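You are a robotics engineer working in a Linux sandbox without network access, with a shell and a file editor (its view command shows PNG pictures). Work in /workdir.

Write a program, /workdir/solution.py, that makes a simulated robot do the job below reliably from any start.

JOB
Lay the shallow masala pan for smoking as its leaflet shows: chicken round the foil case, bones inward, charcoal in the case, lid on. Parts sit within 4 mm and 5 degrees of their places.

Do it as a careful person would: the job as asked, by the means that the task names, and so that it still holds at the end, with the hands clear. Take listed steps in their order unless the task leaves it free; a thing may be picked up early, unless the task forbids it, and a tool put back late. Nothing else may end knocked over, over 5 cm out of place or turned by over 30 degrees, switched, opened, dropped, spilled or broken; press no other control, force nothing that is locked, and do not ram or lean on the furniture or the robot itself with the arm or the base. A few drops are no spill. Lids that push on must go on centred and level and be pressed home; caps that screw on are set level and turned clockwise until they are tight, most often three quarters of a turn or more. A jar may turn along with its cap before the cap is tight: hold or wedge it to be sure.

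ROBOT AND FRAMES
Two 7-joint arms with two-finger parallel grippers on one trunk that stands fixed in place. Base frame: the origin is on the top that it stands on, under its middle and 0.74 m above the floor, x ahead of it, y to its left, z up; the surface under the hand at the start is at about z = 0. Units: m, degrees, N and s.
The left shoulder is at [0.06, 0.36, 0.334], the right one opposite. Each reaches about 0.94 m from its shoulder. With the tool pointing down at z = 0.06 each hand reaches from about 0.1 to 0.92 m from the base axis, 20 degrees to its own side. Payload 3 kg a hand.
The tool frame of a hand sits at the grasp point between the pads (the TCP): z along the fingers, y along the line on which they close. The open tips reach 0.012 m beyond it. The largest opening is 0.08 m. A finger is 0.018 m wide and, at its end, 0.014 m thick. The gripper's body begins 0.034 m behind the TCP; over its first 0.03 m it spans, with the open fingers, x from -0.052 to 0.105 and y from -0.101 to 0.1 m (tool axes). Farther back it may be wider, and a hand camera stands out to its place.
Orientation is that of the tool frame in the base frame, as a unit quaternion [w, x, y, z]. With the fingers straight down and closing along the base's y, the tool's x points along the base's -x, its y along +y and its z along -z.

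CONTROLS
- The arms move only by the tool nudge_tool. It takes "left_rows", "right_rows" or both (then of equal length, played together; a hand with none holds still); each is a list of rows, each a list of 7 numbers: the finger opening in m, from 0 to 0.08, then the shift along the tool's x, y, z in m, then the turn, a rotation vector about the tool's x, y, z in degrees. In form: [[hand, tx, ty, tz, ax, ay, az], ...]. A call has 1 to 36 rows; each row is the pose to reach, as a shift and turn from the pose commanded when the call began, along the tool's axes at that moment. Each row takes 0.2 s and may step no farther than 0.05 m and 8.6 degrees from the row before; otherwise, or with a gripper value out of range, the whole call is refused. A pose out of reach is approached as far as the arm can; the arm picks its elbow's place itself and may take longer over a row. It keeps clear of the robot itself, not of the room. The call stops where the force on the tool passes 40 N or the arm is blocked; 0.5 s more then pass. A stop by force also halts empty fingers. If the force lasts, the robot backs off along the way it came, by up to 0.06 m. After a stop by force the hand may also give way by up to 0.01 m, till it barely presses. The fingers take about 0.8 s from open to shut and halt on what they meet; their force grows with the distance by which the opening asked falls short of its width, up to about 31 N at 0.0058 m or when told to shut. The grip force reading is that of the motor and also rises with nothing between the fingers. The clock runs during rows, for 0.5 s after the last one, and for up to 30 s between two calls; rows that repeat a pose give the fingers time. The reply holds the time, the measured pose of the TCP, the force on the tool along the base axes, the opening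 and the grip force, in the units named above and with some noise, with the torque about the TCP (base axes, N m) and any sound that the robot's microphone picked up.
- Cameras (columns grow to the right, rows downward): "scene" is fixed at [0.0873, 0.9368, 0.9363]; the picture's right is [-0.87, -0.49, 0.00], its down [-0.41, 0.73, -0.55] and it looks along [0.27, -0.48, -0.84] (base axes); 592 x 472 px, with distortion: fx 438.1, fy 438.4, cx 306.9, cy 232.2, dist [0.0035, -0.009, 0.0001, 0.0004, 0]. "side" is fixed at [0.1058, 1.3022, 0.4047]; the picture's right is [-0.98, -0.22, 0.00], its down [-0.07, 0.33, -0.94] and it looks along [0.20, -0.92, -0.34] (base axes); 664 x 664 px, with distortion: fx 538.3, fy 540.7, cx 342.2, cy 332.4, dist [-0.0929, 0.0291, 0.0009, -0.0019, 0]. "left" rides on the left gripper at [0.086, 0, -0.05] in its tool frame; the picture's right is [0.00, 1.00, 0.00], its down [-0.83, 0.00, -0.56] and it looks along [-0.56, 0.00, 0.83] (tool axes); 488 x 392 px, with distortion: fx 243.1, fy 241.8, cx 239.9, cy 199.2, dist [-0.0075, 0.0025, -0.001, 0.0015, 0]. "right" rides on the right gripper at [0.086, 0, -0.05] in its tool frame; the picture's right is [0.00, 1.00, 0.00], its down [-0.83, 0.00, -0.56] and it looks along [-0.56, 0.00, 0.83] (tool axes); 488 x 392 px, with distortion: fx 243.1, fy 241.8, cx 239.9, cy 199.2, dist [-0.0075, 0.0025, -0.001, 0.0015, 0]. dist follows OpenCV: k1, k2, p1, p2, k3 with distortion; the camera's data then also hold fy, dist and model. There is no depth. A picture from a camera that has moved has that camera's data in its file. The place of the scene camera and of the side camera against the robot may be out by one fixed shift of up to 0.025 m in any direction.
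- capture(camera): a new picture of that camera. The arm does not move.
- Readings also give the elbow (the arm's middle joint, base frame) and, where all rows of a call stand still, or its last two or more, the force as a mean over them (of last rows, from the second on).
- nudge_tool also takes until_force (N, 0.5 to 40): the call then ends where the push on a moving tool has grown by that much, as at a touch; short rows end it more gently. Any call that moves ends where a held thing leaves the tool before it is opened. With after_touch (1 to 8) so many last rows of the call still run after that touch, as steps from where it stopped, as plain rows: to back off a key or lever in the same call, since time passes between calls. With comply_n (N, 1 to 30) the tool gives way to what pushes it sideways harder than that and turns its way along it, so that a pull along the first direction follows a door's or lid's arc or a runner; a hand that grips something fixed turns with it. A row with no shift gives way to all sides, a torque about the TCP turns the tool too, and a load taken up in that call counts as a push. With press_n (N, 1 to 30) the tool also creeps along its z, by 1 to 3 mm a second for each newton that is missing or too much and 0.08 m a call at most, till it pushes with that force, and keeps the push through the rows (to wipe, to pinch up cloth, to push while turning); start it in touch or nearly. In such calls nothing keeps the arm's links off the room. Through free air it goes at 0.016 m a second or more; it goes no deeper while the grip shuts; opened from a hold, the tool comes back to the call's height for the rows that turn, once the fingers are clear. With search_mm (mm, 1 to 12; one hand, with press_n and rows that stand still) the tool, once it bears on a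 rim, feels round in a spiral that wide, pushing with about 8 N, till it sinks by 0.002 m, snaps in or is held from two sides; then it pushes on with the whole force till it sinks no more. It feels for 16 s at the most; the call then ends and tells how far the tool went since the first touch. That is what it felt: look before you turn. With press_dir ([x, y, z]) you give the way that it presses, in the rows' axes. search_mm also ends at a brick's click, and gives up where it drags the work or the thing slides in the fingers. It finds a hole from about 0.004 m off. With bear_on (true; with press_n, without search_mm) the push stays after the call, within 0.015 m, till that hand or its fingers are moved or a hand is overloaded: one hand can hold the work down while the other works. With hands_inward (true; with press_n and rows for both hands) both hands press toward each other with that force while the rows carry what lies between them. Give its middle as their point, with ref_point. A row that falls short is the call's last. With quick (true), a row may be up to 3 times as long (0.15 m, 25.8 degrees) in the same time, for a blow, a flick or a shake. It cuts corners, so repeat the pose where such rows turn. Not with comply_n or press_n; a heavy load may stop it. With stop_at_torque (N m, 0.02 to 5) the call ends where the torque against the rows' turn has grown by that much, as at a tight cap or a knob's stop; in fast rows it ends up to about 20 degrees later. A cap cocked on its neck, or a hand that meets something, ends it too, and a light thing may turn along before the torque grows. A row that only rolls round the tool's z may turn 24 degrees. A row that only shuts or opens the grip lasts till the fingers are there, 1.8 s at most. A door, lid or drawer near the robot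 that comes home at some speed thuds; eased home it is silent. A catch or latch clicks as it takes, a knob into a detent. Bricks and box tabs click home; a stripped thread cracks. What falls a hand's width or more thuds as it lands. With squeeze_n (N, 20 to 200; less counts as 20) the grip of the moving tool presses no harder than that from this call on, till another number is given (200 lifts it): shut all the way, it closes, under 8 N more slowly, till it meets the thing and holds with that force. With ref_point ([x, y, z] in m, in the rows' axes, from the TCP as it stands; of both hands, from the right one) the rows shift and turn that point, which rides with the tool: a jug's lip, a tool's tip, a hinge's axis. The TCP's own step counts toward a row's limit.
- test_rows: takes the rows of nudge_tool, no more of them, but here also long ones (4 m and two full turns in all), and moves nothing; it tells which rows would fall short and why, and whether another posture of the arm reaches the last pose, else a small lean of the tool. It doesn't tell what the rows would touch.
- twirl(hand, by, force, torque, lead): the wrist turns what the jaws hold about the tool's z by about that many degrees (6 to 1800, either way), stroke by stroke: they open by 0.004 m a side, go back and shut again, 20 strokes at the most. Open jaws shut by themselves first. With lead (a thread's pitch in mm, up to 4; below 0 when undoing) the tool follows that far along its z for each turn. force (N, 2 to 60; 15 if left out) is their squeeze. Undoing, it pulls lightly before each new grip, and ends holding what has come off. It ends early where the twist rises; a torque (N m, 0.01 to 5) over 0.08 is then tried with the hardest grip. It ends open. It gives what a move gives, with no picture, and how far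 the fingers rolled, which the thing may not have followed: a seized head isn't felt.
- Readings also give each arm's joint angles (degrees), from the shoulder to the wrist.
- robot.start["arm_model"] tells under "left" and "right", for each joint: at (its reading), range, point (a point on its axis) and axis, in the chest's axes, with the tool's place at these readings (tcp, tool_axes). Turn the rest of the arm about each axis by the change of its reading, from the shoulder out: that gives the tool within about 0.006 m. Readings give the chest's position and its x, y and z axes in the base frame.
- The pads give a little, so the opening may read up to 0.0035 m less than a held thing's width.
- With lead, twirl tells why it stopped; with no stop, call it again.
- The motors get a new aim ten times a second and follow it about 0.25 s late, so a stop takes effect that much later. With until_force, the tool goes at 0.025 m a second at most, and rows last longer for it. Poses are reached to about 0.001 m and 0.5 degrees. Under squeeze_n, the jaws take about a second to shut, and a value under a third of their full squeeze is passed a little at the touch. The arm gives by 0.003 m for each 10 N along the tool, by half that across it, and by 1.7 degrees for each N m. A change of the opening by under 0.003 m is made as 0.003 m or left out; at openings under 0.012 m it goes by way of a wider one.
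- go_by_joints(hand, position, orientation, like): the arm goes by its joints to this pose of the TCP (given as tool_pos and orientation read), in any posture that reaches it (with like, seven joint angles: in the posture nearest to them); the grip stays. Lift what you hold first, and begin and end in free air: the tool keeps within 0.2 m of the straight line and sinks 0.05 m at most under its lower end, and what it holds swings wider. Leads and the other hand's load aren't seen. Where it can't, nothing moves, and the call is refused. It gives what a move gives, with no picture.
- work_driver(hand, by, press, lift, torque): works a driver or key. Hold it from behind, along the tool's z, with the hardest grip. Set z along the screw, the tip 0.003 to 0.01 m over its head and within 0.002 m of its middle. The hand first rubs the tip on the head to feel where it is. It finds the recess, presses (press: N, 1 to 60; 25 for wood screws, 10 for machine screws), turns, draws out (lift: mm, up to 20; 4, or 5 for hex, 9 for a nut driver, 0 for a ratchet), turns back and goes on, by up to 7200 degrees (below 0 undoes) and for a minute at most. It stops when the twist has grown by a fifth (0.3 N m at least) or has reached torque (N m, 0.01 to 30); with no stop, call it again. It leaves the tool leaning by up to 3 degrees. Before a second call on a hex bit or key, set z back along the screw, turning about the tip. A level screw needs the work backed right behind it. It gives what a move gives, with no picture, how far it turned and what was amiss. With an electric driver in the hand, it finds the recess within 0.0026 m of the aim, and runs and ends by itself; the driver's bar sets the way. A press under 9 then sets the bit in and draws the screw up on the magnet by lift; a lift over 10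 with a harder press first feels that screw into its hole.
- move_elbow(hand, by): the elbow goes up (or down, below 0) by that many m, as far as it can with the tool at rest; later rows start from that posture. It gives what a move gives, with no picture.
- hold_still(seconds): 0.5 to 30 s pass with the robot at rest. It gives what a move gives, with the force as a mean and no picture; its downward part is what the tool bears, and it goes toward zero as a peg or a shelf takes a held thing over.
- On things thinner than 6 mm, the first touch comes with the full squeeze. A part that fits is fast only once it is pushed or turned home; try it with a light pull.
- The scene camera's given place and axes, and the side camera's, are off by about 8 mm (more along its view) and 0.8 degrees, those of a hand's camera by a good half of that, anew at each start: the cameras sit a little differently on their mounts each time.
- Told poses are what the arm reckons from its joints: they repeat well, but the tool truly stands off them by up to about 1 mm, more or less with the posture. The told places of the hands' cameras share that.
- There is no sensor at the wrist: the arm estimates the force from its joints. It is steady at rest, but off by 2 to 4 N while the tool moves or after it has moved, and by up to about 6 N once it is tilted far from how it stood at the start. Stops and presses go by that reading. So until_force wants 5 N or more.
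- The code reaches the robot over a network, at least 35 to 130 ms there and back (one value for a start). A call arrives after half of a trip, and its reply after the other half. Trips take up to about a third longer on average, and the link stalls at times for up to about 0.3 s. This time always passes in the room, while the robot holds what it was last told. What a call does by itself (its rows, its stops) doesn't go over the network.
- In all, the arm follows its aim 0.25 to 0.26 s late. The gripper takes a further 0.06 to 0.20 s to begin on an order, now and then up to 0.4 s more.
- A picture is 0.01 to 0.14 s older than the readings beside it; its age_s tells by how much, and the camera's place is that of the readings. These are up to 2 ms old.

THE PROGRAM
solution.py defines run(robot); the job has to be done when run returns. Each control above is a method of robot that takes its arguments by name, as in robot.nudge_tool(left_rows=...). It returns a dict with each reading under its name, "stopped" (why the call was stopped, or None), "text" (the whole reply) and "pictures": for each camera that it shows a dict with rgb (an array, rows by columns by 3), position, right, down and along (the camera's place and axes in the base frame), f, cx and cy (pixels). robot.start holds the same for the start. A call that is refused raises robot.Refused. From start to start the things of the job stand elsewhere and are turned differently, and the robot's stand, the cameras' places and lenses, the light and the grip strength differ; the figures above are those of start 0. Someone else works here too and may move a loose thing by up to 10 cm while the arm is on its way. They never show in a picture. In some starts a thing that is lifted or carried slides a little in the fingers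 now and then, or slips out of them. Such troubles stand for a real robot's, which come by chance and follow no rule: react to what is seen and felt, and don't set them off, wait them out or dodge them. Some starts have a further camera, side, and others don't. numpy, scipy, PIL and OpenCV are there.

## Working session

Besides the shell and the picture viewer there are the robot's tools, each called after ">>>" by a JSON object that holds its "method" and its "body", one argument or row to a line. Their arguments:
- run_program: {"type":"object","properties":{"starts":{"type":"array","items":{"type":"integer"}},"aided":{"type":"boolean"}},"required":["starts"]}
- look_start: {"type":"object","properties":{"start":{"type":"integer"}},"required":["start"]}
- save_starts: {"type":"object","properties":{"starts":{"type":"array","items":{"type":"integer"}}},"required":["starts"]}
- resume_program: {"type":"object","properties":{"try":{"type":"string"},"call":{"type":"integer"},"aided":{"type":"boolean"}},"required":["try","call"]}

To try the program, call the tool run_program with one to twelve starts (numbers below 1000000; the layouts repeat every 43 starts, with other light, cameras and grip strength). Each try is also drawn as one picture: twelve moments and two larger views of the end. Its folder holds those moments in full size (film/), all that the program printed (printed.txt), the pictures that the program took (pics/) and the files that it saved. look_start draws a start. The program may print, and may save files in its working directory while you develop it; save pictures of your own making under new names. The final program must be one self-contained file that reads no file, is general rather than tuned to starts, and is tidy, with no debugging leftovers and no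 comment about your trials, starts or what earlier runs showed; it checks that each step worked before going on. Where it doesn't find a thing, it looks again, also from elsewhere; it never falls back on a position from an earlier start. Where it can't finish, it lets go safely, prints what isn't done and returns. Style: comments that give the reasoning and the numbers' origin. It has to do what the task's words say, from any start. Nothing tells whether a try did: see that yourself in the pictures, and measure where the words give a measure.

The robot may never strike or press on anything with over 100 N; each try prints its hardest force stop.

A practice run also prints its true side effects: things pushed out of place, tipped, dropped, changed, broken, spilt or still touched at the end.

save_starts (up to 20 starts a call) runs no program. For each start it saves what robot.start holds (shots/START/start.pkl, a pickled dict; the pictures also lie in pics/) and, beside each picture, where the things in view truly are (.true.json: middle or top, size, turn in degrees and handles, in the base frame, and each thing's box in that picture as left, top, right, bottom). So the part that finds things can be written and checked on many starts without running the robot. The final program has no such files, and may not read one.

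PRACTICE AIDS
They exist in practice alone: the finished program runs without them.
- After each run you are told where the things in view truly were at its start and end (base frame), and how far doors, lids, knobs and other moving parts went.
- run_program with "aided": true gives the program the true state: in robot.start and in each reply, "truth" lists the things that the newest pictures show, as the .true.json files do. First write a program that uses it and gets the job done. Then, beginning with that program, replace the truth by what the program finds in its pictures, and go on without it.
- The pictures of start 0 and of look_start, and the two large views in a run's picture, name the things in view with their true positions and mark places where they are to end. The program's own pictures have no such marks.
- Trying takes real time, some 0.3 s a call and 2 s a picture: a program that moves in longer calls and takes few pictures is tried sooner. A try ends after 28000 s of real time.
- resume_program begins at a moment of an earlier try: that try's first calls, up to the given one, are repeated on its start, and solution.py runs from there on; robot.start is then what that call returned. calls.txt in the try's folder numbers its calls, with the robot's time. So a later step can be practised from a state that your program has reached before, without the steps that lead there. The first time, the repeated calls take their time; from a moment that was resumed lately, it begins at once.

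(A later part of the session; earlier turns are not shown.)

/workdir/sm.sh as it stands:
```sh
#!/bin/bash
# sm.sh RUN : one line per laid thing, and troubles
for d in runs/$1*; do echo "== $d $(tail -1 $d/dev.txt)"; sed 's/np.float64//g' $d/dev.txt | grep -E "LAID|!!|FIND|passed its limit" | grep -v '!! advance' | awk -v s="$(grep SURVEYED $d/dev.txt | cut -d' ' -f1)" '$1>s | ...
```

>>> {"method": "run_program", "body": {
  "starts": [1041,1044,1064,1046,1047,1048,1049,1050,1051,1052,1053,1054],
  "aided": true
}}

```text
start 1041: the program ran to its end; ended at 752 s after 599 calls; force stops 0; side effects: none; picture: runs/053_start1041/film.png
truly, at the start (base frame, m): shallow masala pan middle [0.339, 0.457, 0.038], turned -1.0 degrees; marinated drumstick middle [0.226, 0.828, 0.019], turned -5.0 degrees; marinated drumstick middle [0.225, 0.76, 0.019], turned -5.0 degrees; marinated thigh chunk middle [0.222, 0.692, 0.02], turned -5.0 degrees; marinated drumstick middle [0.324, 0.826, 0.019], turned -1.0 degrees; marinated drumstick middle [0.323, 0.758, 0.019], turned -1.0 degrees; marinated thigh chunk middle [0.32, 0.69, 0.02], turned -1.0 degrees; marinated drumstick middle [0.422, 0.824, 0.019], turned 3.0 degrees; marinated drumstick middle [0.421, 0.756, 0.019], turned 3.0 degrees; marinated thigh chunk middle [0.418, 0.688, 0.02], turned 3.0 degrees; pleated foil case middle [0.562, 0.3, 0.015], turned -167.0 degrees; charcoal chunk middle [0.44, 0.261, 0.012], turned -152.0 degrees; domed pan lid middle [0.239, 0.162, 0.029], turned -99.0 degrees; green tikka cube middle [0.446, -0.055, 0.026], turned -83.0 degrees; orange tikka cube middle [0.379, -0.055, 0.026], turned -97.0 degrees; green tikka cube middle [0.446, -0.125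, 0.026], turned -97.0 degrees
truly, at the end (base frame, m): shallow masala pan middle [0.338, 0.457, 0.038], turned -1.0 degrees; marinated drumstick middle [0.414, 0.47, 0.023], turned 9.0 degrees; marinated drumstick middle [0.388, 0.516, 0.023], turned 49.0 degrees; marinated thigh chunk middle [0.341, 0.543, 0.024], turned 89.0 degrees; marinated drumstick middle [0.289, 0.516, 0.023], turned 128.0 degrees; marinated drumstick middle [0.263, 0.472, 0.023], turned 168.0 degrees; marinated thigh chunk middle [0.263, 0.415, 0.024], turned -151.0 degrees; marinated drumstick middle [0.311, 0.387, 0.023], turned -112.0 degrees; marinated drumstick middle [0.363, 0.385, 0.023], turned -71.0 degrees; marinated thigh chunk middle [0.41, 0.414, 0.024], turned -31.0 degrees; pleated foil case middle [0.339, 0.458, 0.023], turned -168.0 degrees; domed pan lid middle [0.337, 0.458, 0.096], turned -32.0 degrees; smoking leaflet middle [0.621, 0.639, 0.133], turned -90.0 degrees; steel chicken tray middle [0.321, 0.757, 0.006], turned -91.0 degrees; three-armed handle middle [0.337, -0.66, 0.016], turned -90.0 degrees; chilli cup middle [0.245, -0.84, 0.021], turned -90.0 degrees
truly, parts that move: light switch rocker turns from -7 (shut) to 7 (open) degrees: 7 at the start, 7 to 7 on the way, 7 at the end

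start 1044: the program ran to its end; ended at 731 s after 616 calls; force stops 0; side effects: none; picture: runs/053_start1044/film.png
truly, at the start (base frame, m): shallow masala pan middle [0.335, 0.445, 0.038], turned 0.0 degrees; marinated drumstick middle [0.235, 0.818, 0.019], turned -15.0 degrees; marinated drumstick middle [0.222, 0.751, 0.019], turned -15.0 degrees; marinated thigh chunk middle [0.209, 0.685, 0.02], turned -15.0 degrees; marinated drumstick middle [0.331, 0.8, 0.019], turned -11.0 degrees; marinated drumstick middle [0.319, 0.734, 0.019], turned -11.0 degrees; marinated thigh chunk middle [0.306, 0.667, 0.02], turned -11.0 degrees; marinated drumstick middle [0.428, 0.782, 0.019], turned -7.0 degrees; marinated drumstick middle [0.415, 0.716, 0.019], turned -7.0 degrees; marinated thigh chunk middle [0.402, 0.649, 0.02], turned -7.0 degrees; pleated foil case middle [0.58, 0.353, 0.015], turned 44.0 degrees; charcoal chunk middle [0.534, 0.183, 0.012], turned -116.0 degrees; domed pan lid middle [0.274, 0.145, 0.029], turned -85.0 degrees; green tikka cube middle [0.446, -0.055, 0.026], turned -83.0 degrees; smoking leaflet middle [0.628, 0.65, 0.133], turned -90.0 degrees; green tikka cube middle [0.446, -0.125, 0.026], turned -97.0 degrees
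truly, at the end (base frame, m): shallow masala pan middle [0.335, 0.444, 0.038], turned 0.0 degrees; marinated drumstick middle [0.41, 0.458, 0.023], turned 10.0 degrees; marinated drumstick middle [0.384, 0.502, 0.023], turned 50.0 degrees; marinated thigh chunk middle [0.334, 0.528, 0.024], turned 91.0 degrees; marinated drumstick middle [0.286, 0.502, 0.023], turned 129.0 degrees; marinated drumstick middle [0.261, 0.458, 0.023], turned 172.0 degrees; marinated thigh chunk middle [0.263, 0.402, 0.024], turned -150.0 degrees; marinated drumstick middle [0.31, 0.374, 0.023], turned -110.0 degrees; marinated drumstick middle [0.36, 0.372, 0.023], turned -67.0 degrees; marinated thigh chunk middle [0.407, 0.403, 0.024], turned -30.0 degrees; pleated foil case middle [0.336, 0.445, 0.023], turned 180.0 degrees; charcoal chunk middle [0.335, 0.444, 0.028], turned 1.0 degrees; domed pan lid middle [0.334, 0.444, 0.096], turned -22.0 degrees; steel chicken tray middle [0.317, 0.732, 0.006], turned -101.0 degrees; smoking leaflet middle [0.628, 0.65, 0.133], turned -90.0 degrees; three-armed handle middle [0.337, -0.66, 0.016], turned -90.0 degrees
truly, parts that move: light switch rocker turns from -7 (shut) to 7 (open) degrees: 7 at the start, 7 to 7 on the way, 7 at the end

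start 1064: the program ran to its end; ended at 1046 s after 914 calls; force stops 0; side effects: none; picture: runs/053_start1064/film.png
truly, at the start (base frame, m): shallow masala pan middle [0.339, 0.061, 0.038], turned -1.0 degrees; marinated drumstick middle [0.236, 0.407, 0.019], turned -4.0 degrees; marinated drumstick middle [0.237, 0.339, 0.019], turned -4.0 degrees; marinated thigh chunk middle [0.236, 0.271, 0.02], turned -4.0 degrees; marinated drumstick middle [0.334, 0.407, 0.019], turned 0.0 degrees; marinated drumstick middle [0.335, 0.339, 0.019], turned 0.0 degrees; marinated thigh chunk middle [0.334, 0.271, 0.02], turned 0.0 degrees; marinated drumstick middle [0.432, 0.408, 0.019], turned 4.0 degrees; marinated drumstick middle [0.433, 0.34, 0.019], turned 4.0 degrees; marinated thigh chunk middle [0.432, 0.272, 0.02], turned 4.0 degrees; pleated foil case middle [0.636, -0.051, 0.015], turned -173.0 degrees; charcoal chunk middle [0.524, -0.273, 0.012], turned -67.0 degrees; domed pan lid middle [0.342, -0.228, 0.029], turned -86.0 degrees; light switch rocker middle [0.734, 0.35, 0.453], turned to 7.0 degrees (shut -7.0, open 7.0); steel chicken tray middle [0.333, 0.338, 0.006], turned -90.0 degrees; smoking leaflet middle [0.623, 0.243, 0.133], turned -89.0 degrees
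truly, at the end (base frame, m): shallow masala pan middle [0.339, 0.061, 0.038], turned -1.0 degrees; marinated drumstick middle [0.266, 0.076, 0.023], turned 168.0 degrees; marinated drumstick middle [0.363, -0.011, 0.023], turned -69.0 degrees; marinated thigh chunk middle [0.411, 0.019, 0.024], turned -30.0 degrees; marinated drumstick middle [0.312, -0.009, 0.023], turned -111.0 degrees; marinated drumstick middle [0.389, 0.118, 0.023], turned 49.0 degrees; marinated thigh chunk middle [0.266, 0.021, 0.024], turned -151.0 degrees; marinated drumstick middle [0.414, 0.073, 0.023], turned 8.0 degrees; marinated drumstick middle [0.291, 0.121, 0.023], turned 132.0 degrees; marinated thigh chunk middle [0.341, 0.145, 0.024], turned 91.0 degrees; pleated foil case middle [0.339, 0.061, 0.023], turned -173.0 degrees; charcoal chunk middle [0.338, 0.062, 0.028], turned -1.0 degrees; domed pan lid middle [0.339, 0.061, 0.096], turned -69.0 degrees; steel chicken tray middle [0.332, 0.333, 0.006], turned -91.0 degrees; smoking leaflet middle [0.623, 0.243, 0.133], turned -89.0 degrees; onion chunk middle [0.244, -0.595, 0.021], turned -97.0 degrees
truly, parts that move: light switch rocker turns from -7 (shut) to 7 (open) degrees: 7 at the start, 7 to 7 on the way, 7 at the end; door lever turns from 0 (shut) to 40 (open) degrees: -0 at the start, -0 to -0 on the way, -0 at the end
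chunk: the left arm finds no way to [0.235 0.269 0.022]

start 1046: the program ran to its end; ended at 767 s after 593 calls; force stops 0; side effects: none; picture: runs/053_start1046/film.png
truly, at the start (base frame, m): shallow masala pan middle [0.33, 0.46, 0.038], turned -3.0 degrees; marinated drumstick middle [0.202, 0.809, 0.019], turned -3.0 degrees; marinated drumstick middle [0.204, 0.741, 0.019], turned -3.0 degrees; marinated thigh chunk middle [0.204, 0.673, 0.02], turned -3.0 degrees; marinated drumstick middle [0.3, 0.811, 0.019], turned 1.0 degrees; marinated drumstick middle [0.302, 0.743, 0.019], turned 1.0 degrees; marinated thigh chunk middle [0.302, 0.675, 0.02], turned 1.0 degrees; marinated drumstick middle [0.398, 0.813, 0.019], turned 5.0 degrees; marinated drumstick middle [0.4, 0.745, 0.019], turned 5.0 degrees; marinated thigh chunk middle [0.4, 0.677, 0.02], turned 5.0 degrees; pleated foil case middle [0.647, 0.23, 0.015], turned 21.0 degrees; charcoal chunk middle [0.615, 0.319, 0.012], turned -117.0 degrees; domed pan lid middle [0.381, 0.136, 0.029], turned 85.0 degrees; green tikka cube middle [0.446, -0.055, 0.026], turned -83.0 degrees; orange tikka cube middle [0.379, -0.055, 0.026], turned -97.0 degrees; green tikka cube middle [0.446, -0.125, 0.026], turned -97.0 degrees
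truly, at the end (base frame, m): shallow masala pan middle [0.329, 0.46, 0.038], turned -3.0 degrees; marinated drumstick middle [0.404, 0.468, 0.023], turned 7.0 degrees; marinated drumstick middle [0.299, 0.39, 0.023], turned -113.0 degrees; marinated thigh chunk middle [0.333, 0.544, 0.024], turned 89.0 degrees; marinated drumstick middle [0.282, 0.52, 0.023], turned 128.0 degrees; marinated drumstick middle [0.254, 0.475, 0.023], turned 167.0 degrees; marinated thigh chunk middle [0.255, 0.422, 0.024], turned -152.0 degrees; marinated drumstick middle [0.381, 0.515, 0.023], turned 47.0 degrees; marinated drumstick middle [0.352, 0.387, 0.023], turned -74.0 degrees; marinated thigh chunk middle [0.4, 0.414, 0.024], turned -31.0 degrees; pleated foil case middle [0.33, 0.46, 0.023], turned 153.0 degrees; domed pan lid middle [0.329, 0.46, 0.096], turned 140.0 degrees; steel chicken tray middle [0.3, 0.741, 0.006], turned -89.0 degrees; smoking leaflet middle [0.632, 0.592, 0.133], turned -91.0 degrees; three-armed handle middle [0.337, -0.66, 0.016], turned -90.0 degrees; chilli cup middle [0.245, -0.84, 0.021], turned -90.0 degrees
truly, parts that move: light switch rocker turns from -7 (shut) to 7 (open) degrees: 7 at the start, 7 to 7 on the way, 7 at the end

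start 1047: the program ran to its end; ended at 785 s after 646 calls; force stops 0; side effects: none; picture: runs/053_start1047/film.png
truly, at the start (base frame, m): shallow masala pan middle [0.296, 0.446, 0.038], turned -3.0 degrees; marinated drumstick middle [0.186, 0.785, 0.019], turned 4.0 degrees; marinated drumstick middle [0.196, 0.718, 0.019], turned 4.0 degrees; marinated thigh chunk middle [0.206, 0.651, 0.02], turned 4.0 degrees; marinated drumstick middle [0.283, 0.8, 0.019], turned 8.0 degrees; marinated drumstick middle [0.293, 0.733, 0.019], turned 8.0 degrees; marinated thigh chunk middle [0.303, 0.665, 0.02], turned 8.0 degrees; marinated drumstick middle [0.38, 0.815, 0.019], turned 12.0 degrees; marinated drumstick middle [0.39, 0.747, 0.019], turned 12.0 degrees; marinated thigh chunk middle [0.4, 0.68, 0.02], turned 12.0 degrees; pleated foil case middle [0.463, 0.2, 0.015], turned 144.0 degrees; charcoal chunk middle [0.46, 0.023, 0.012], turned -92.0 degrees; domed pan lid middle [0.205, 0.142, 0.029], turned 91.0 degrees; kebab stand leaflet middle [0.634, -0.38, 0.133], turned -90.0 degrees; steel chicken tray middle [0.292, 0.731, 0.006], turned -82.0 degrees; green tikka cube middle [0.446, -0.195, 0.026], turned -90.0 degrees
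truly, at the end (base frame, m): shallow masala pan middle [0.296, 0.446, 0.038], turned -3.0 degrees; marinated drumstick middle [0.372, 0.455, 0.023], turned 9.0 degrees; marinated drumstick middle [0.348, 0.502, 0.023], turned 47.0 degrees; marinated thigh chunk middle [0.3, 0.531, 0.024], turned 88.0 degrees; marinated drumstick middle [0.25, 0.507, 0.023], turned 126.0 degrees; marinated drumstick middle [0.222, 0.463, 0.023], turned 167.0 degrees; marinated thigh chunk middle [0.367, 0.399, 0.024], turned -32.0 degrees; marinated drumstick middle [0.266, 0.376, 0.023], turned -113.0 degrees; marinated drumstick middle [0.318, 0.373, 0.023], turned -70.0 degrees; marinated thigh chunk middle [0.221, 0.407, 0.024], turned -153.0 degrees; pleated foil case middle [0.296, 0.446, 0.023], turned 137.0 degrees; charcoal chunk middle [0.295, 0.447, 0.028], turned -3.0 degrees; domed pan lid middle [0.295, 0.446, 0.096], turned 130.0 degrees; steel chicken tray middle [0.292, 0.731, 0.006], turned -82.0 degrees; smoking leaflet middle [0.624, 0.649, 0.133], turned -88.0 degrees; three-armed handle middle [0.337, -0.66, 0.016], turned -90.0 degrees
truly, parts that move: light switch rocker turns from -7 (shut) to 7 (open) degrees: 7 at the start, 7 to 7 on the way, 7 at the end
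foil case: it has slipped out of the fingers

start 1048: the program ran to its end; ended at 884 s after 710 calls; force stops 0; side effects: none; picture: runs/053_start1048/film.png
truly, at the start (base frame, m): shallow masala pan middle [0.335, 0.455, 0.038], turned 0.0 degrees; marinated drumstick middle [0.236, 0.825, 0.019], turned -16.0 degrees; marinated drumstick middle [0.221, 0.759, 0.019], turned -16.0 degrees; marinated thigh chunk middle [0.206, 0.692, 0.02], turned -16.0 degrees; marinated drumstick middle [0.331, 0.805, 0.019], turned -12.0 degrees; marinated drumstick middle [0.317, 0.738, 0.019], turned -12.0 degrees; marinated thigh chunk middle [0.302, 0.672, 0.02], turned -12.0 degrees; marinated drumstick middle [0.427, 0.784, 0.019], turned -8.0 degrees; marinated drumstick middle [0.413, 0.718, 0.019], turned -8.0 degrees; marinated thigh chunk middle [0.398, 0.651, 0.02], turned -8.0 degrees; pleated foil case middle [0.64, 0.257, 0.015], turned 9.0 degrees; charcoal chunk middle [0.587, 0.337, 0.012], turned -5.0 degrees; domed pan lid middle [0.251, 0.172, 0.029], turned 178.0 degrees; green tikka cube middle [0.446, -0.055, 0.026], turned -83.0 degrees; orange tikka cube middle [0.379, -0.055, 0.026], turned -97.0 degrees; green tikka cube middle [0.446, -0.125, 0.026], turned -97.0 degrees
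truly, at the end (base frame, m): shallow masala pan middle [0.333, 0.454, 0.038], turned -1.0 degrees; marinated drumstick middle [0.409, 0.465, 0.023], turned 9.0 degrees; marinated drumstick middle [0.383, 0.512, 0.023], turned 49.0 degrees; marinated thigh chunk middle [0.334, 0.538, 0.024], turned 90.0 degrees; marinated drumstick middle [0.285, 0.513, 0.023], turned 130.0 degrees; marinated drumstick middle [0.258, 0.468, 0.023], turned 169.0 degrees; marinated thigh chunk middle [0.259, 0.413, 0.024], turned -150.0 degrees; marinated drumstick middle [0.306, 0.382, 0.023], turned -111.0 degrees; marinated drumstick middle [0.359, 0.382, 0.023], turned -71.0 degrees; marinated thigh chunk middle [0.407, 0.41, 0.024], turned -30.0 degrees; pleated foil case middle [0.333, 0.454, 0.023], turned 142.0 degrees; charcoal chunk middle [0.333, 0.454, 0.028], turned 0.0 degrees; domed pan lid middle [0.333, 0.453, 0.096], turned -118.0 degrees; steel chicken tray middle [0.316, 0.737, 0.006], turned -102.0 degrees; smoking leaflet middle [0.628, 0.67, 0.133], turned -92.0 degrees; three-armed handle middle [0.337, -0.66, 0.016], turned -90.0 degrees
truly, parts that move: light switch rocker turns from -7 (shut) to 7 (open) degrees: 7 at the start, 7 to 7 on the way, 7 at the end
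drumstick: something is in the way
drumstick: something is in the way

start 1049: the program ran to its end; ended at 713 s after 580 calls; force stops 0; side effects: none; picture: runs/053_start1049/film.png
truly, at the start (base frame, m): shallow masala pan middle [0.319, 0.419, 0.038], turned 1.0 degrees; marinated drumstick middle [0.171, 0.771, 0.019], turned 11.0 degrees; marinated drumstick middle [0.189, 0.705, 0.019], turned 11.0 degrees; marinated thigh chunk middle [0.206, 0.639, 0.02], turned 11.0 degrees; marinated drumstick middle [0.266, 0.797, 0.019], turned 15.0 degrees; marinated drumstick middle [0.284, 0.731, 0.019], turned 15.0 degrees; marinated thigh chunk middle [0.301, 0.665, 0.02], turned 15.0 degrees; marinated drumstick middle [0.36, 0.822, 0.019], turned 19.0 degrees; marinated drumstick middle [0.378, 0.757, 0.019], turned 19.0 degrees; marinated thigh chunk middle [0.395, 0.691, 0.02], turned 19.0 degrees; pleated foil case middle [0.53, 0.226, 0.015], turned 58.0 degrees; charcoal chunk middle [0.439, 0.091, 0.012], turned -54.0 degrees; domed pan lid middle [0.242, 0.135, 0.029], turned -85.0 degrees; kebab stand leaflet middle [0.634, -0.38, 0.133], turned -90.0 degrees; steel chicken tray middle [0.283, 0.729, 0.006], turned -75.0 degrees; green tikka cube middle [0.446, -0.195, 0.026], turned -90.0 degrees
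truly, at the end (base frame, m): shallow masala pan middle [0.319, 0.419, 0.038], turned 1.0 degrees; marinated drumstick middle [0.395, 0.433, 0.023], turned 11.0 degrees; marinated drumstick middle [0.367, 0.478, 0.023], turned 52.0 degrees; marinated thigh chunk middle [0.317, 0.502, 0.024], turned 92.0 degrees; marinated drumstick middle [0.271, 0.475, 0.023], turned 132.0 degrees; marinated drumstick middle [0.244, 0.432, 0.023], turned 173.0 degrees; marinated thigh chunk middle [0.248, 0.375, 0.024], turned -149.0 degrees; marinated drumstick middle [0.295, 0.346, 0.023], turned -107.0 degrees; marinated drumstick middle [0.346, 0.348, 0.023], turned -70.0 degrees; marinated thigh chunk middle [0.393, 0.377, 0.024], turned -28.0 degrees; pleated foil case middle [0.319, 0.418, 0.023], turned 49.0 degrees; charcoal chunk middle [0.32, 0.418, 0.028], turned 2.0 degrees; domed pan lid middle [0.32, 0.419, 0.096], turned -22.0 degrees; steel chicken tray middle [0.283, 0.729, 0.006], turned -75.0 degrees; smoking leaflet middle [0.617, 0.637, 0.133], turned -89.0 degrees; three-armed handle middle [0.337, -0.66, 0.016], turned -90.0 degrees
truly, parts that move: light switch rocker turns from -7 (shut) to 7 (open) degrees: 7 at the start, 7 to 7 on the way, 7 at the end

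start 1050: the program ran to its end; ended at 827 s after 729 calls; force stops 0; side effects: none; picture: runs/053_start1050/film.png
truly, at the start (base frame, m): shallow masala pan middle [0.346, 0.453, 0.038], turned 0.0 degrees; marinated drumstick middle [0.246, 0.803, 0.019], turned -7.0 degrees; marinated drumstick middle [0.243, 0.735, 0.019], turned -7.0 degrees; marinated thigh chunk middle [0.238, 0.667, 0.02], turned -7.0 degrees; marinated drumstick middle [0.344, 0.798, 0.019], turned -3.0 degrees; marinated drumstick middle [0.341, 0.73, 0.019], turned -3.0 degrees; marinated thigh chunk middle [0.336, 0.662, 0.02], turned -3.0 degrees; marinated drumstick middle [0.442, 0.793, 0.019], turned 1.0 degrees; marinated drumstick middle [0.438, 0.725, 0.019], turned 1.0 degrees; marinated thigh chunk middle [0.434, 0.657, 0.02], turned 1.0 degrees; pleated foil case middle [0.621, 0.381, 0.015], turned -37.0 degrees; charcoal chunk middle [0.591, 0.251, 0.012], turned -179.0 degrees; domed pan lid middle [0.338, 0.162, 0.029], turned 85.0 degrees; green tikka cube middle [0.446, -0.055, 0.026], turned -83.0 degrees; green tikka cube middle [0.446, -0.125, 0.026], turned -97.0 degrees; orange tikka cube middle [0.379, -0.055, 0.026], turned -97.0 degrees
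truly, at the end (base frame, m): shallow masala pan middle [0.344, 0.453, 0.038], turned 0.0 degrees; marinated drumstick middle [0.42, 0.466, 0.023], turned 9.0 degrees; marinated drumstick middle [0.394, 0.511, 0.023], turned 50.0 degrees; marinated thigh chunk middle [0.345, 0.538, 0.024], turned 90.0 degrees; marinated drumstick middle [0.296, 0.512, 0.023], turned 130.0 degrees; marinated drumstick middle [0.269, 0.466, 0.023], turned 170.0 degrees; marinated thigh chunk middle [0.418, 0.41, 0.024], turned -29.0 degrees; marinated drumstick middle [0.317, 0.381, 0.023], turned -113.0 degrees; marinated drumstick middle [0.37, 0.381, 0.023], turned -67.0 degrees; marinated thigh chunk middle [0.271, 0.41, 0.024], turned -149.0 degrees; pleated foil case middle [0.346, 0.453, 0.023], turned 53.0 degrees; charcoal chunk middle [0.343, 0.453, 0.028], turned 1.0 degrees; domed pan lid middle [0.344, 0.452, 0.096], turned 138.0 degrees; steel chicken tray middle [0.339, 0.729, 0.006], turned -93.0 degrees; smoking leaflet middle [0.628, 0.663, 0.133], turned -89.0 degrees; three-armed handle middle [0.337, -0.66, 0.016], turned -90.0 degrees
truly, parts that move: light switch rocker turns from -7 (shut) to 7 (open) degrees: 7 at the start, 7 to 7 on the way, 7 at the end
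drumstick: something is in the way
drumstick: something is in the way

start 1051: the program ran to its end; ended at 874 s after 736 calls; force stops 0; side effects: none; picture: runs/053_start1051/film.png
truly, at the start (base frame, m): shallow masala pan middle [0.302, 0.463, 0.038], turned 1.0 degrees; marinated drumstick middle [0.26, 0.818, 0.019], turned -9.0 degrees; marinated drumstick middle [0.254, 0.75, 0.019], turned -9.0 degrees; marinated thigh chunk middle [0.248, 0.682, 0.02], turned -9.0 degrees; marinated drumstick middle [0.357, 0.81, 0.019], turned -5.0 degrees; marinated drumstick middle [0.352, 0.742, 0.019], turned -5.0 degrees; marinated thigh chunk middle [0.346, 0.675, 0.02], turned -5.0 degrees; marinated drumstick middle [0.455, 0.803, 0.019], turned -1.0 degrees; marinated drumstick middle [0.45, 0.735, 0.019], turned -1.0 degrees; marinated thigh chunk middle [0.443, 0.667, 0.02], turned -1.0 degrees; pleated foil case middle [0.591, 0.351, 0.015], turned -77.0 degrees; charcoal chunk middle [0.623, 0.229, 0.012], turned -138.0 degrees; domed pan lid middle [0.363, 0.158, 0.029], turned -81.0 degrees; green tikka cube middle [0.446, -0.055, 0.026], turned -83.0 degrees; green tikka cube middle [0.446, -0.125, 0.026], turned -97.0 degrees; orange tikka cube middle [0.379, -0.055, 0.026], turned -97.0 degrees
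truly, at the end (base frame, m): shallow masala pan middle [0.301, 0.464, 0.038], turned 1.0 degrees; marinated drumstick middle [0.376, 0.478, 0.023], turned 11.0 degrees; marinated drumstick middle [0.348, 0.523, 0.023], turned 50.0 degrees; marinated thigh chunk middle [0.299, 0.548, 0.024], turned 91.0 degrees; marinated drumstick middle [0.252, 0.523, 0.023], turned 129.0 degrees; marinated drumstick middle [0.225, 0.476, 0.023], turned 171.0 degrees; marinated thigh chunk middle [0.374, 0.422, 0.024], turned -29.0 degrees; marinated drumstick middle [0.275, 0.393, 0.023], turned -109.0 degrees; marinated drumstick middle [0.327, 0.392, 0.023], turned -66.0 degrees; marinated thigh chunk middle [0.228, 0.42, 0.024], turned -151.0 degrees; pleated foil case middle [0.301, 0.465, 0.023], turned 104.0 degrees; charcoal chunk middle [0.301, 0.464, 0.028], turned 2.0 degrees; domed pan lid middle [0.301, 0.464, 0.096], turned -24.0 degrees; steel chicken tray middle [0.35, 0.741, 0.006], turned -95.0 degrees; smoking leaflet middle [0.634, 0.659, 0.133], turned -90.0 degrees; three-armed handle middle [0.337, -0.66, 0.016], turned -90.0 degrees
truly, parts that move: light switch rocker turns from -7 (shut) to 7 (open) degrees: 7 at the start, 7 to 7 on the way, 7 at the end
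drumstick: something is in the way
drumstick: the hand was held up
charcoal: it lies the other way round
charcoal: it lies the other way round
solution.py:1703: RuntimeWarning: invalid value encountered in arccos
  o = '%s yaw %.1f tilt %.0f' % (pose.p.round(4), pose.yaw, np.degrees(np.arccos(min(1, pose.R[2, 2]))))

start 1052: the program ran to its end; ended at 724 s after 599 calls; force stops 0; side effects: none; picture: runs/053_start1052/film.png
truly, at the start (base frame, m): shallow masala pan middle [0.326, 0.46, 0.038], turned 2.0 degrees; marinated drumstick middle [0.25, 0.803, 0.019], turned 1.0 degrees; marinated drumstick middle [0.256, 0.735, 0.019], turned 1.0 degrees; marinated thigh chunk middle [0.26, 0.667, 0.02], turned 1.0 degrees; marinated drumstick middle [0.348, 0.811, 0.019], turned 5.0 degrees; marinated drumstick middle [0.353, 0.743, 0.019], turned 5.0 degrees; marinated thigh chunk middle [0.358, 0.675, 0.02], turned 5.0 degrees; marinated drumstick middle [0.445, 0.819, 0.019], turned 9.0 degrees; marinated drumstick middle [0.451, 0.751, 0.019], turned 9.0 degrees; marinated thigh chunk middle [0.456, 0.683, 0.02], turned 9.0 degrees; pleated foil case middle [0.545, 0.153, 0.015], turned -94.0 degrees; charcoal chunk middle [0.458, 0.227, 0.012], turned 59.0 degrees; domed pan lid middle [0.207, 0.158, 0.029], turned 91.0 degrees; green tikka cube middle [0.446, -0.055, 0.026], turned -83.0 degrees; green tikka cube middle [0.446, -0.125, 0.026], turned -97.0 degrees; orange tikka cube middle [0.379, -0.055, 0.026], turned -97.0 degrees
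truly, at the end (base frame, m): shallow masala pan middle [0.326, 0.458, 0.038], turned 2.0 degrees; marinated drumstick middle [0.4, 0.473, 0.023], turned 12.0 degrees; marinated drumstick middle [0.374, 0.518, 0.023], turned 52.0 degrees; marinated thigh chunk middle [0.324, 0.543, 0.024], turned 92.0 degrees; marinated drumstick middle [0.277, 0.514, 0.023], turned 133.0 degrees; marinated drumstick middle [0.253, 0.469, 0.023], turned 171.0 degrees; marinated thigh chunk middle [0.401, 0.419, 0.024], turned -28.0 degrees; marinated drumstick middle [0.303, 0.386, 0.023], turned -106.0 degrees; marinated drumstick middle [0.354, 0.387, 0.023], turned -66.0 degrees; marinated thigh chunk middle [0.257, 0.414, 0.024], turned -148.0 degrees; pleated foil case middle [0.326, 0.458, 0.023], turned -92.0 degrees; domed pan lid middle [0.326, 0.458, 0.096], turned 128.0 degrees; steel chicken tray middle [0.352, 0.741, 0.006], turned -85.0 degrees; smoking leaflet middle [0.633, 0.654, 0.133], turned -91.0 degrees; three-armed handle middle [0.337, -0.66, 0.016], turned -90.0 degrees; chilli cup middle [0.245, -0.84, 0.021], turned -90.0 degrees
truly, parts that move: light switch rocker turns from -7 (shut) to 7 (open) degrees: 7 at the start, 7 to 7 on the way, 7 at the end

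start 1053: the program ran to its end; ended at 796 s after 670 calls; force stops 0; side effects: none; picture: runs/053_start1053/film.png
truly, at the start (base frame, m): shallow masala pan middle [0.334, 0.453, 0.038], turned -2.0 degrees; marinated drumstick middle [0.219, 0.833, 0.019], turned -3.0 degrees; marinated drumstick middle [0.22, 0.765, 0.019], turned -3.0 degrees; marinated thigh chunk middle [0.221, 0.697, 0.02], turned -3.0 degrees; marinated drumstick middle [0.317, 0.835, 0.019], turned 1.0 degrees; marinated drumstick middle [0.318, 0.767, 0.019], turned 1.0 degrees; marinated thigh chunk middle [0.319, 0.699, 0.02], turned 1.0 degrees; marinated drumstick middle [0.415, 0.837, 0.019], turned 5.0 degrees; marinated drumstick middle [0.416, 0.769, 0.019], turned 5.0 degrees; marinated thigh chunk middle [0.417, 0.701, 0.02], turned 5.0 degrees; pleated foil case middle [0.496, 0.201, 0.015], turned -93.0 degrees; charcoal chunk middle [0.429, 0.127, 0.012], turned -85.0 degrees; domed pan lid middle [0.224, 0.167, 0.029], turned -94.0 degrees; green tikka cube middle [0.446, -0.055, 0.026], turned -83.0 degrees; green tikka cube middle [0.446, -0.125, 0.026], turned -97.0 degrees; orange tikka cube middle [0.379, -0.055, 0.026], turned -97.0 degrees
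truly, at the end (base frame, m): shallow masala pan middle [0.336, 0.447, 0.038], turned -1.0 degrees; marinated drumstick middle [0.412, 0.457, 0.023], turned 11.0 degrees; marinated drumstick middle [0.387, 0.504, 0.023], turned 51.0 degrees; marinated thigh chunk middle [0.337, 0.531, 0.024], turned 89.0 degrees; marinated drumstick middle [0.29, 0.508, 0.023], turned 131.0 degrees; marinated drumstick middle [0.263, 0.461, 0.023], turned 169.0 degrees; marinated thigh chunk middle [0.264, 0.406, 0.024], turned -150.0 degrees; marinated drumstick middle [0.31, 0.377, 0.023], turned -111.0 degrees; marinated drumstick middle [0.361, 0.375, 0.023], turned -72.0 degrees; marinated thigh chunk middle [0.408, 0.403, 0.024], turned -31.0 degrees; pleated foil case middle [0.337, 0.447, 0.023], turned -102.0 degrees; charcoal chunk middle [0.336, 0.447, 0.028], turned 0.0 degrees; domed pan lid middle [0.336, 0.448, 0.096], turned -61.0 degrees; smoking leaflet middle [0.625, 0.637, 0.133], turned -88.0 degrees; steel chicken tray middle [0.317, 0.765, 0.006], turned -89.0 degrees; three-armed handle middle [0.337, -0.66, 0.016], turned -90.0 degrees
truly, parts that move: light switch rocker turns from -7 (shut) to 7 (open) degrees: 7 at the start, 7 to 7 on the way, 7 at the end
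drumstick: something is in the way
drumstick: something is in the way

start 1054: the program ran to its end; ended at 777 s after 661 calls; force stops 0; side effects: none; picture: runs/053_start1054/film.png
truly, at the start (base frame, m): shallow masala pan middle [0.323, 0.453, 0.038], turned -1.0 degrees; marinated drumstick middle [0.157, 0.793, 0.019], turned 1.0 degrees; marinated drumstick middle [0.163, 0.725, 0.019], turned 1.0 degrees; marinated thigh chunk middle [0.168, 0.657, 0.02], turned 1.0 degrees; marinated drumstick middle [0.255, 0.801, 0.019], turned 5.0 degrees; marinated drumstick middle [0.26, 0.733, 0.019], turned 5.0 degrees; marinated thigh chunk middle [0.265, 0.665, 0.02], turned 5.0 degrees; marinated drumstick middle [0.352, 0.81, 0.019], turned 9.0 degrees; marinated drumstick middle [0.358, 0.742, 0.019], turned 9.0 degrees; marinated thigh chunk middle [0.363, 0.674, 0.02], turned 9.0 degrees; pleated foil case middle [0.529, 0.113, 0.015], turned -46.0 degrees; charcoal chunk middle [0.548, 0.36, 0.012], turned -92.0 degrees; domed pan lid middle [0.291, 0.153, 0.029], turned -105.0 degrees; green tikka cube middle [0.446, -0.055, 0.026], turned -83.0 degrees; green tikka cube middle [0.446, -0.125, 0.026], turned -97.0 degrees; orange tikka cube middle [0.379, -0.055, 0.026], turned -97.0 degrees
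truly, at the end (base frame, m): shallow masala pan middle [0.323, 0.453, 0.038], turned -1.0 degrees; marinated drumstick middle [0.399, 0.464, 0.023], turned 9.0 degrees; marinated drumstick middle [0.295, 0.383, 0.023], turned -111.0 degrees; marinated thigh chunk middle [0.249, 0.412, 0.024], turned -152.0 degrees; marinated drumstick middle [0.277, 0.513, 0.023], turned 128.0 degrees; marinated drumstick middle [0.249, 0.469, 0.023], turned 168.0 degrees; marinated thigh chunk middle [0.326, 0.538, 0.024], turned 88.0 degrees; marinated drumstick middle [0.374, 0.509, 0.023], turned 48.0 degrees; marinated drumstick middle [0.346, 0.382, 0.023], turned -72.0 degrees; marinated thigh chunk middle [0.395, 0.409, 0.024], turned -31.0 degrees; pleated foil case middle [0.323, 0.453, 0.023], turned -47.0 degrees; charcoal chunk middle [0.325, 0.454, 0.028], turned -1.0 degrees; domed pan lid middle [0.323, 0.452, 0.096], turned -43.0 degrees; steel chicken tray middle [0.259, 0.732, 0.006], turned -85.0 degrees; smoking leaflet middle [0.633, 0.66, 0.133], turned -90.0 degrees; three-armed handle middle [0.337, -0.66, 0.016], turned -90.0 degrees
truly, parts that move: light switch rocker turns from -7 (shut) to 7 (open) degrees: 7 at the start, 7 to 7 on the way, 7 at the end
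charcoal: it lies the other way round
charcoal: it lies the other way round
solution.py:1703: RuntimeWarning: invalid value encountered in arccos
  o = '%s yaw %.1f tilt %.0f' % (pose.p.round(4), pose.yaw, np.degrees(np.arccos(min(1, pose.R[2, 2]))))
```

```bash
cd /workdir && ls runs/053_start1047 && ./sm.sh 053
```

```text
calls.txt
dev.txt
film
film.png
log.pkl
pics
printed.txt
solution.py
== runs/053_start1041 599 751s END real 926 cpu 65
91 foil case s(-0.4 -0.2 -0.) T(-0. 1. 0 t0)|119 dr s(0.2 -0.4 -0.6) T(0.3 0.1 0 t0)|148 dr s(-0.6 0.8 -0.6) T(1. 1. -1 t0)|176 dr s(0.3 0. -0.8) T(-0.7 -0.1 -1 t0)|206 dr s(-0.1 0.2 -0.3) T(0.2 1.1 0 t0)|237 dr s(-0.5 0.2 -0.3) T(0.8 -0.4 -1 t0)|265 dr s(0.7 -0.7 0.4) T(0.5 0.2 0 t0)|296 chunk s(1.1 0.2 -1.1) T(2. -1.5 0 t0)|327 chunk s(0.4 1.4 -0.3) T(2. 0.4 0 t0)|354 chunk s(0.1 0.2 -2.) T(-0.1 0.2 0 t0)|514 charcoal s(0.7 0.7 1.) T(-0. 1. 1 t0)|592 lid s(0. 0.9 0.) T(0.5 1.3 0 t0)
== runs/053_start1044 616 731s END real 899 cpu 66
95 foil case s(0. -0.3 0.) T(-0.7 -0.7 0 t0)|123 dr s(-0.4 -0.1 -0.2) T(0.4 -0.2 0 t0)|152 dr s(-1.1 0.2 -0.3) T(-0.5 0.9 -1 t0)|180 dr s(-1. 0.3 0.9) T(-0.4 0.8 0 t0)|210 dr s(-1. -0.6 0.) T(-0.5 -0.9 0 t0)|241 dr s(-0.8 -0.6 1.9) T(-0.6 0. 2 t0)|269 dr s(0.4 -1.5 2.7) T(0.5 -1.1 3 t0)|300 chunk s(-1.2 -0.2 0.) T(0. 1. 1 t0)|332 chunk s(-0.5 0.1 -0.9) T(-0.6 0.4 -0 t0)|392 chunk s(-1.1 0.2 -2.) T(-1.1 0.5 0 t0)|417 !! see it is not where it was match 0.45|417 FIND chunk|417 FIND pan|544 charcoal s(0.9 -0.9 1.) T(0. 0. 1 t0)|552 !! see it is not where it was match 0.46|552 FIND chunk|552 FIND pan|609 lid s(-0.5 0.6 0.) T(-0.5 0.9 0 t0)
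== runs/053_start1046 593 767s END real 918 cpu 63
103 foil case s(0.7 0.9 0.) T(-0.7 0.7 0 t0)|130 dr s(-0.6 -1.1 -0.4) T(-0.3 -1.2 0 t0)|160 dr s(1.1 1.7 0.6) T(1.1 2.2 1 t0)|188 dr s(-0.1 -0.5 -0.) T(0.5 -0.3 0 t0)|219 dr s(-0.8 -0.4 0.) T(-0.7 0.2 0 t0)|250 dr s(0.7 1.9 0.2) T(0.8 2.3 -0 t0)|281 dr s(0.5 0.2 -0.4) T(0.8 0.7 -1 t0)|314 chunk s(0.1 0.1 0.3) T(0.1 0.4 2 t0)|346 chunk s(0.1 0.4 0.2) T(-0.8 0.3 1 t0)|407 chunk s(0.3 -0. 1.2) T(0.6 0.1 2 t0)|527 charcoal s(-0.7 -0.3 0.6) T(0. 0. 1 t0)|585 lid s(-0.7 0.6 0.) T(0. 0. 0 t0)
== runs/053_start1047 646 785s END real 991 cpu 83
85 !! set_down it has slipped out of the fingers match 1.76|87 FIND foil case|87 FIND pan|119 foil case s(-0. 0.3 -0.) T(0. 0. 0 t0)|159 dr s(0.1 -1.1 2.1) T(0.8 -0.3 2 t0)|191 dr s(-0.1 -0.1 -1.3) T(0.7 0. -1 t0)|219 dr s(0.1 -0.1 0.4) T(0.5 -0.3 0 t0)|252 dr s(-0. 0.2 -0.5) T(0.7 0.2 0 t0)|282 dr s(-0. -0.2 0.) T(0.2 0.1 -0 t0)|313 dr s(0.3 -0.5 2.9) T(0.5 -0.3 3 t0)|346 chunk s(0.8 0.4 -0.9) T(1.1 0.5 1 t0)|380 chunk s(0.3 0.3 -0.6) T(0.5 0.7 0 t0)|442 chunk s(0.5 -0.1 -0.9) T(1.1 -0.7 1 t0)|574 charcoal s(-0.1 0.6 0.9) T(-1.1 0.9 0 t0)|635 lid s(-0.9 0.9 -0.) T(-0.8 0.6 0 t0)
== runs/053_start1048 710 884s END real 1029 cpu 76
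113 foil case s(1. 0.6 0.) T(-0. 1.4 0 t0)|141 dr s(-0.6 0. -0.) T(0.1 -2.2 -1 t0)|166 !! set_down something is in the way match 1.90|169 FIND dr|169 FIND pan|202 dr s(0.2 0. 0.3) T(0.4 -1.2 0 t0)|224 !! set_down something is in the way match 2.15|227 FIND dr|227 FIND pan|308 dr s(-0.2 -0.7 0.5) T(1.2 0.6 0 t0)|338 dr s(0. 0.4 -0.) T(0.9 0.3 0 t0)|369 dr s(0.2 -0.3 -0.) T(0.6 0.6 -0 t0)|397 dr s(-0.9 0.2 -0.5) T(0.8 1.1 0 t0)|428 chunk s(-0.8 0.6 -0.1) T(0. 0.5 1 t0)|460 chunk s(0.4 -0.1 0.4) T(0.6 -0. 1 t0)|520 chunk s(0.7 0.3 -0.4) T(2.1 0.4 1 t0)|646 charcoal s(-0.3 0. -0.) T(0. 0. 1 t0)|703 lid s(-0.8 0.1 0.) T(-0.9 -0.4 0 t0)
== runs/053_start1049 580 712s END real 892 cpu 64
95 foil case s(-1.8 -1. -0.) T(-0. -1. 0 t0)|124 dr s(0.3 -0.1 -0.6) T(0.6 -0.6 0 t0)|154 dr s(-0.9 -0.5 0.) T(-1.3 0.2 0 t0)|186 dr s(1.1 1. 2.2) T(1.5 0.1 2 t0)|222 dr s(0.3 0.2 0.3) T(0.4 -0.2 1 t0)|257 dr s(0.3 -0.8 1.6) T(0.4 -1.1 2 t0)|287 dr s(-0.6 0.9 -0.2) T(0.6 0.7 0 t0)|323 chunk s(-0.2 1.2 -0.5) T(-1. 0.6 1 t0)|356 chunk s(0.1 1.8 0.1) T(-0.5 1.1 0 t0)|385 chunk s(-0.2 0.3 0.6) T(1.1 -0.9 1 t0)|517 charcoal s(0.4 -1. 0.3) T(1. -1. 1 t0)|570 lid s(-0. 0.7 -0.) T(0.4 -0.9 0 t0)
== runs/053_start1050 729 827s END real 997 cpu 72
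95 foil case s(-0.7 -0.9 0.) T(0. -1. 0 t0)|123 dr s(-0.4 0.4 -1.1) T(0.6 0.8 -1 t0)|152 dr s(-1. -0.4 0.4) T(0.4 -1.2 0 t0)|175 !! set_down something is in the way match 1.90|178 FIND dr|178 FIND pan|234 dr s(-0.5 -0.7 -0.3) T(0.2 -0.3 0 t0)|261 !! set_down something is in the way match 1.80|264 FIND dr|264 FIND pan|296 dr s(-0.2 0.5 0.) T(0.4 0.2 0 t0)|326 dr s(-0.4 -0.7 3.3) T(0.9 -0.2 3 t0)|367 chunk s(0.1 -0.3 -1.4) T(1. -1. 0 t0)|429 chunk s(1.2 1.4 1.1) T(0.7 0.7 1 t0)|490 chunk s(0.2 0.4 0.2) T(1.6 -0.2 1 t0)|645 charcoal s(-0.4 -0.1 2.3) T(-1. 0. 1 t0)|721 lid s(-0.8 0.2 0.) T(-0.8 -0.6 0 t0)
== runs/053_start1051 736 874s END real 1046 cpu 74
97 foil case s(0.9 0.2 -0.) T(-0. -1. 0 t0)|125 dr s(-0.1 -0. -0.2) T(0.6 -0.6 0 t0)|149 !! set_down something is in the way match 1.62|152 FIND dr|152 FIND pan|197 dr s(-0. -0.7 0.4) T(-0.1 -1.5 0 t0)|228 dr s(-1. 1.1 -0.6) T(-0.3 0.6 -1 t0)|259 dr s(0.5 -0.1 0.) T(1.4 -1. 0 t0)|290 dr s(0.8 -0.9 3.6) T(0.8 -1.5 3 t0)|299 !! take the hand was held up match 0.82|300 FIND dr|300 FIND pan|364 chunk s(0.7 0.9 -0.6) T(0. 0.5 0 t0)|398 chunk s(0.8 0.1 -2.4) T(1.2 0.1 -2 t0)|463 chunk s(-0.2 0.5 0.3) T(0.2 -1.3 0 t0)|527 !! approach it lies the other way round match 1.37|569 !! approach it lies the other way round match 0.58|672 charcoal s(-0.8 0.3 1.8) T(0. 0. 1 t0)|729 lid s(-0.2 -0.1 -0.) T(0. 0. 0 t0)
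== runs/053_start1052 599 724s END real 902 cpu 69
91 foil case s(-0.8 -0.7 -0.) T(-0. -1. 0 t0)|119 dr s(-0.6 0.1 -0.2) T(-0.2 -0.7 0 t0)|148 dr s(-1.8 0. 1.4) T(-2. -0.4 1 t0)|176 dr s(1.7 0.4 2.2) T(1.1 -0.3 2 t0)|206 dr s(-0.1 -0.8 0.4) T(1.1 -0.9 0 t0)|237 dr s(-2.1 0.8 -0.6) T(-2. 0.3 -1 t0)|267 dr s(1.3 0.2 2.4) T(0.6 -0.6 2 t0)|300 chunk s(-0.1 0.1 -1.) T(1. -1. 0 t0)|331 chunk s(-1.8 1.7 -1.6) T(-2.2 0.7 0 t0)|390 chunk s(0.7 1.7 -0.1) T(0.5 0.8 0 t0)|515 charcoal s(0.8 0.2 0.2) T(1. 1. 0 t0)|592 lid s(0.1 -0.1 0.) T(0. 0. 0 t0)
== runs/053_start1053 670 796s END real 952 cpu 83
90 foil case s(-0.1 -0.5 0.) T(1. -1. 0 t0)|118 dr s(0.4 -1.3 2.1) T(0.8 -1.7 2 t0)|148 dr s(0.2 -1.5 1.8) T(0.7 -1.3 2 t0)|176 dr s(-1.5 0.6 0.) T(-0.7 1.2 0 t0)|201 !! set_down something is in the way match 1.94|204 FIND dr|204 FIND pan|267 dr s(-1.3 0.4 0.3) T(-1.2 0.5 1 t0)|291 !! set_down something is in the way match 1.59|294 FIND dr|294 FIND pan|388 chunk s(-0.1 0.6 -1.2) T(0. 0.5 0 t0)|419 chunk s(-1. 1.8 0.3) T(-1.2 1. 1 t0)|447 chunk s(-0.1 0.4 -1.2) T(0.4 -0.6 0 t0)|605 charcoal s(-0.1 0.2 0.8) T(0. 0. 1 t0)|663 lid s(0.2 0.9 -0.) T(0.6 0.8 0 t0)
== runs/053_start1054 661 777s END real 963 cpu 66
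93 foil case s(-2.2 -0.7 0.) T(0. 0. 0 t0)|123 dr s(0.1 0.8 0.1) T(1.1 -1. 0 t0)|153 dr s(-0.7 -0.4 -0.3) T(-0.1 -2. -1 t0)|182 dr s(-1.2 0.2 0.8) T(-0.3 -1.1 0 t0)|209 dr s(-0.4 0.1 -0.) T(0. -1.8 -1 t0)|238 dr s(-0.8 -0.6 0.) T(-0. -1.6 -1 t0)|267 dr s(-1.4 -0.4 -0.6) T(-1.1 -1.4 -1 t0)|300 chunk s(0.2 0.7 -1.5) T(1. -1.5 -1 t0)|333 chunk s(0.7 1.1 -0.) T(0.6 -0. -1 t0)|395 chunk s(-0.4 1.5 0.3) T(0.4 -0.6 0 t0)|456 !! approach it lies the other way round match 1.73|499 !! approach it lies the other way round match 0.79|598 charcoal s(1. 0.4 -0.1) T(2. 1. 0 t0)|654 lid s(-0.4 0. 0.) T(-0.9 -0.5 0 t0)
== runs/053_start1064 914 1046s END real 1212 cpu 84
118 foil case s(0.9 -0.5 -0.) T(0. 0. 0 t0)|177 dr s(-0.4 -0.8 -0.8) T(0.3 0.1 -1 t0)|239 dr s(0.5 -1.7 2.1) T(1.1 -0.5 3 t0)|302 dr s(-0.9 -0.4 -0.2) T(-0.7 -0.1 0 t0)|362 dr s(-0.2 -1.7 -0.6) T(0.1 -0.3 0 t0)|424 dr s(-1.8 -1.2 -1.4) T(-1.2 -0.8 -1 t0)|484 dr s(-0.2 -0.9 2.5) T(0.2 -0.7 2 t0)|544 chunk s(0.5 -1.2 1.2) T(0. -0.5 2 t0)|613 chunk s(-0.6 -0.5 -0.2) T(-0.8 -0.4 0 t0)|640 !! approach the left arm finds no way to [0.235 0.269 0.022] match 1.06|640 FIND chunk|640 FIND tray|732 chunk s(-0.8 0.3 0.6) T(-0.7 1.1 1 t0)|864 charcoal s(-0.4 1.6 1.) T(-1. 2. 0 t0)|906 lid s(-0.2 -0.1 -0.) T(0. 0. 0 t0)
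```

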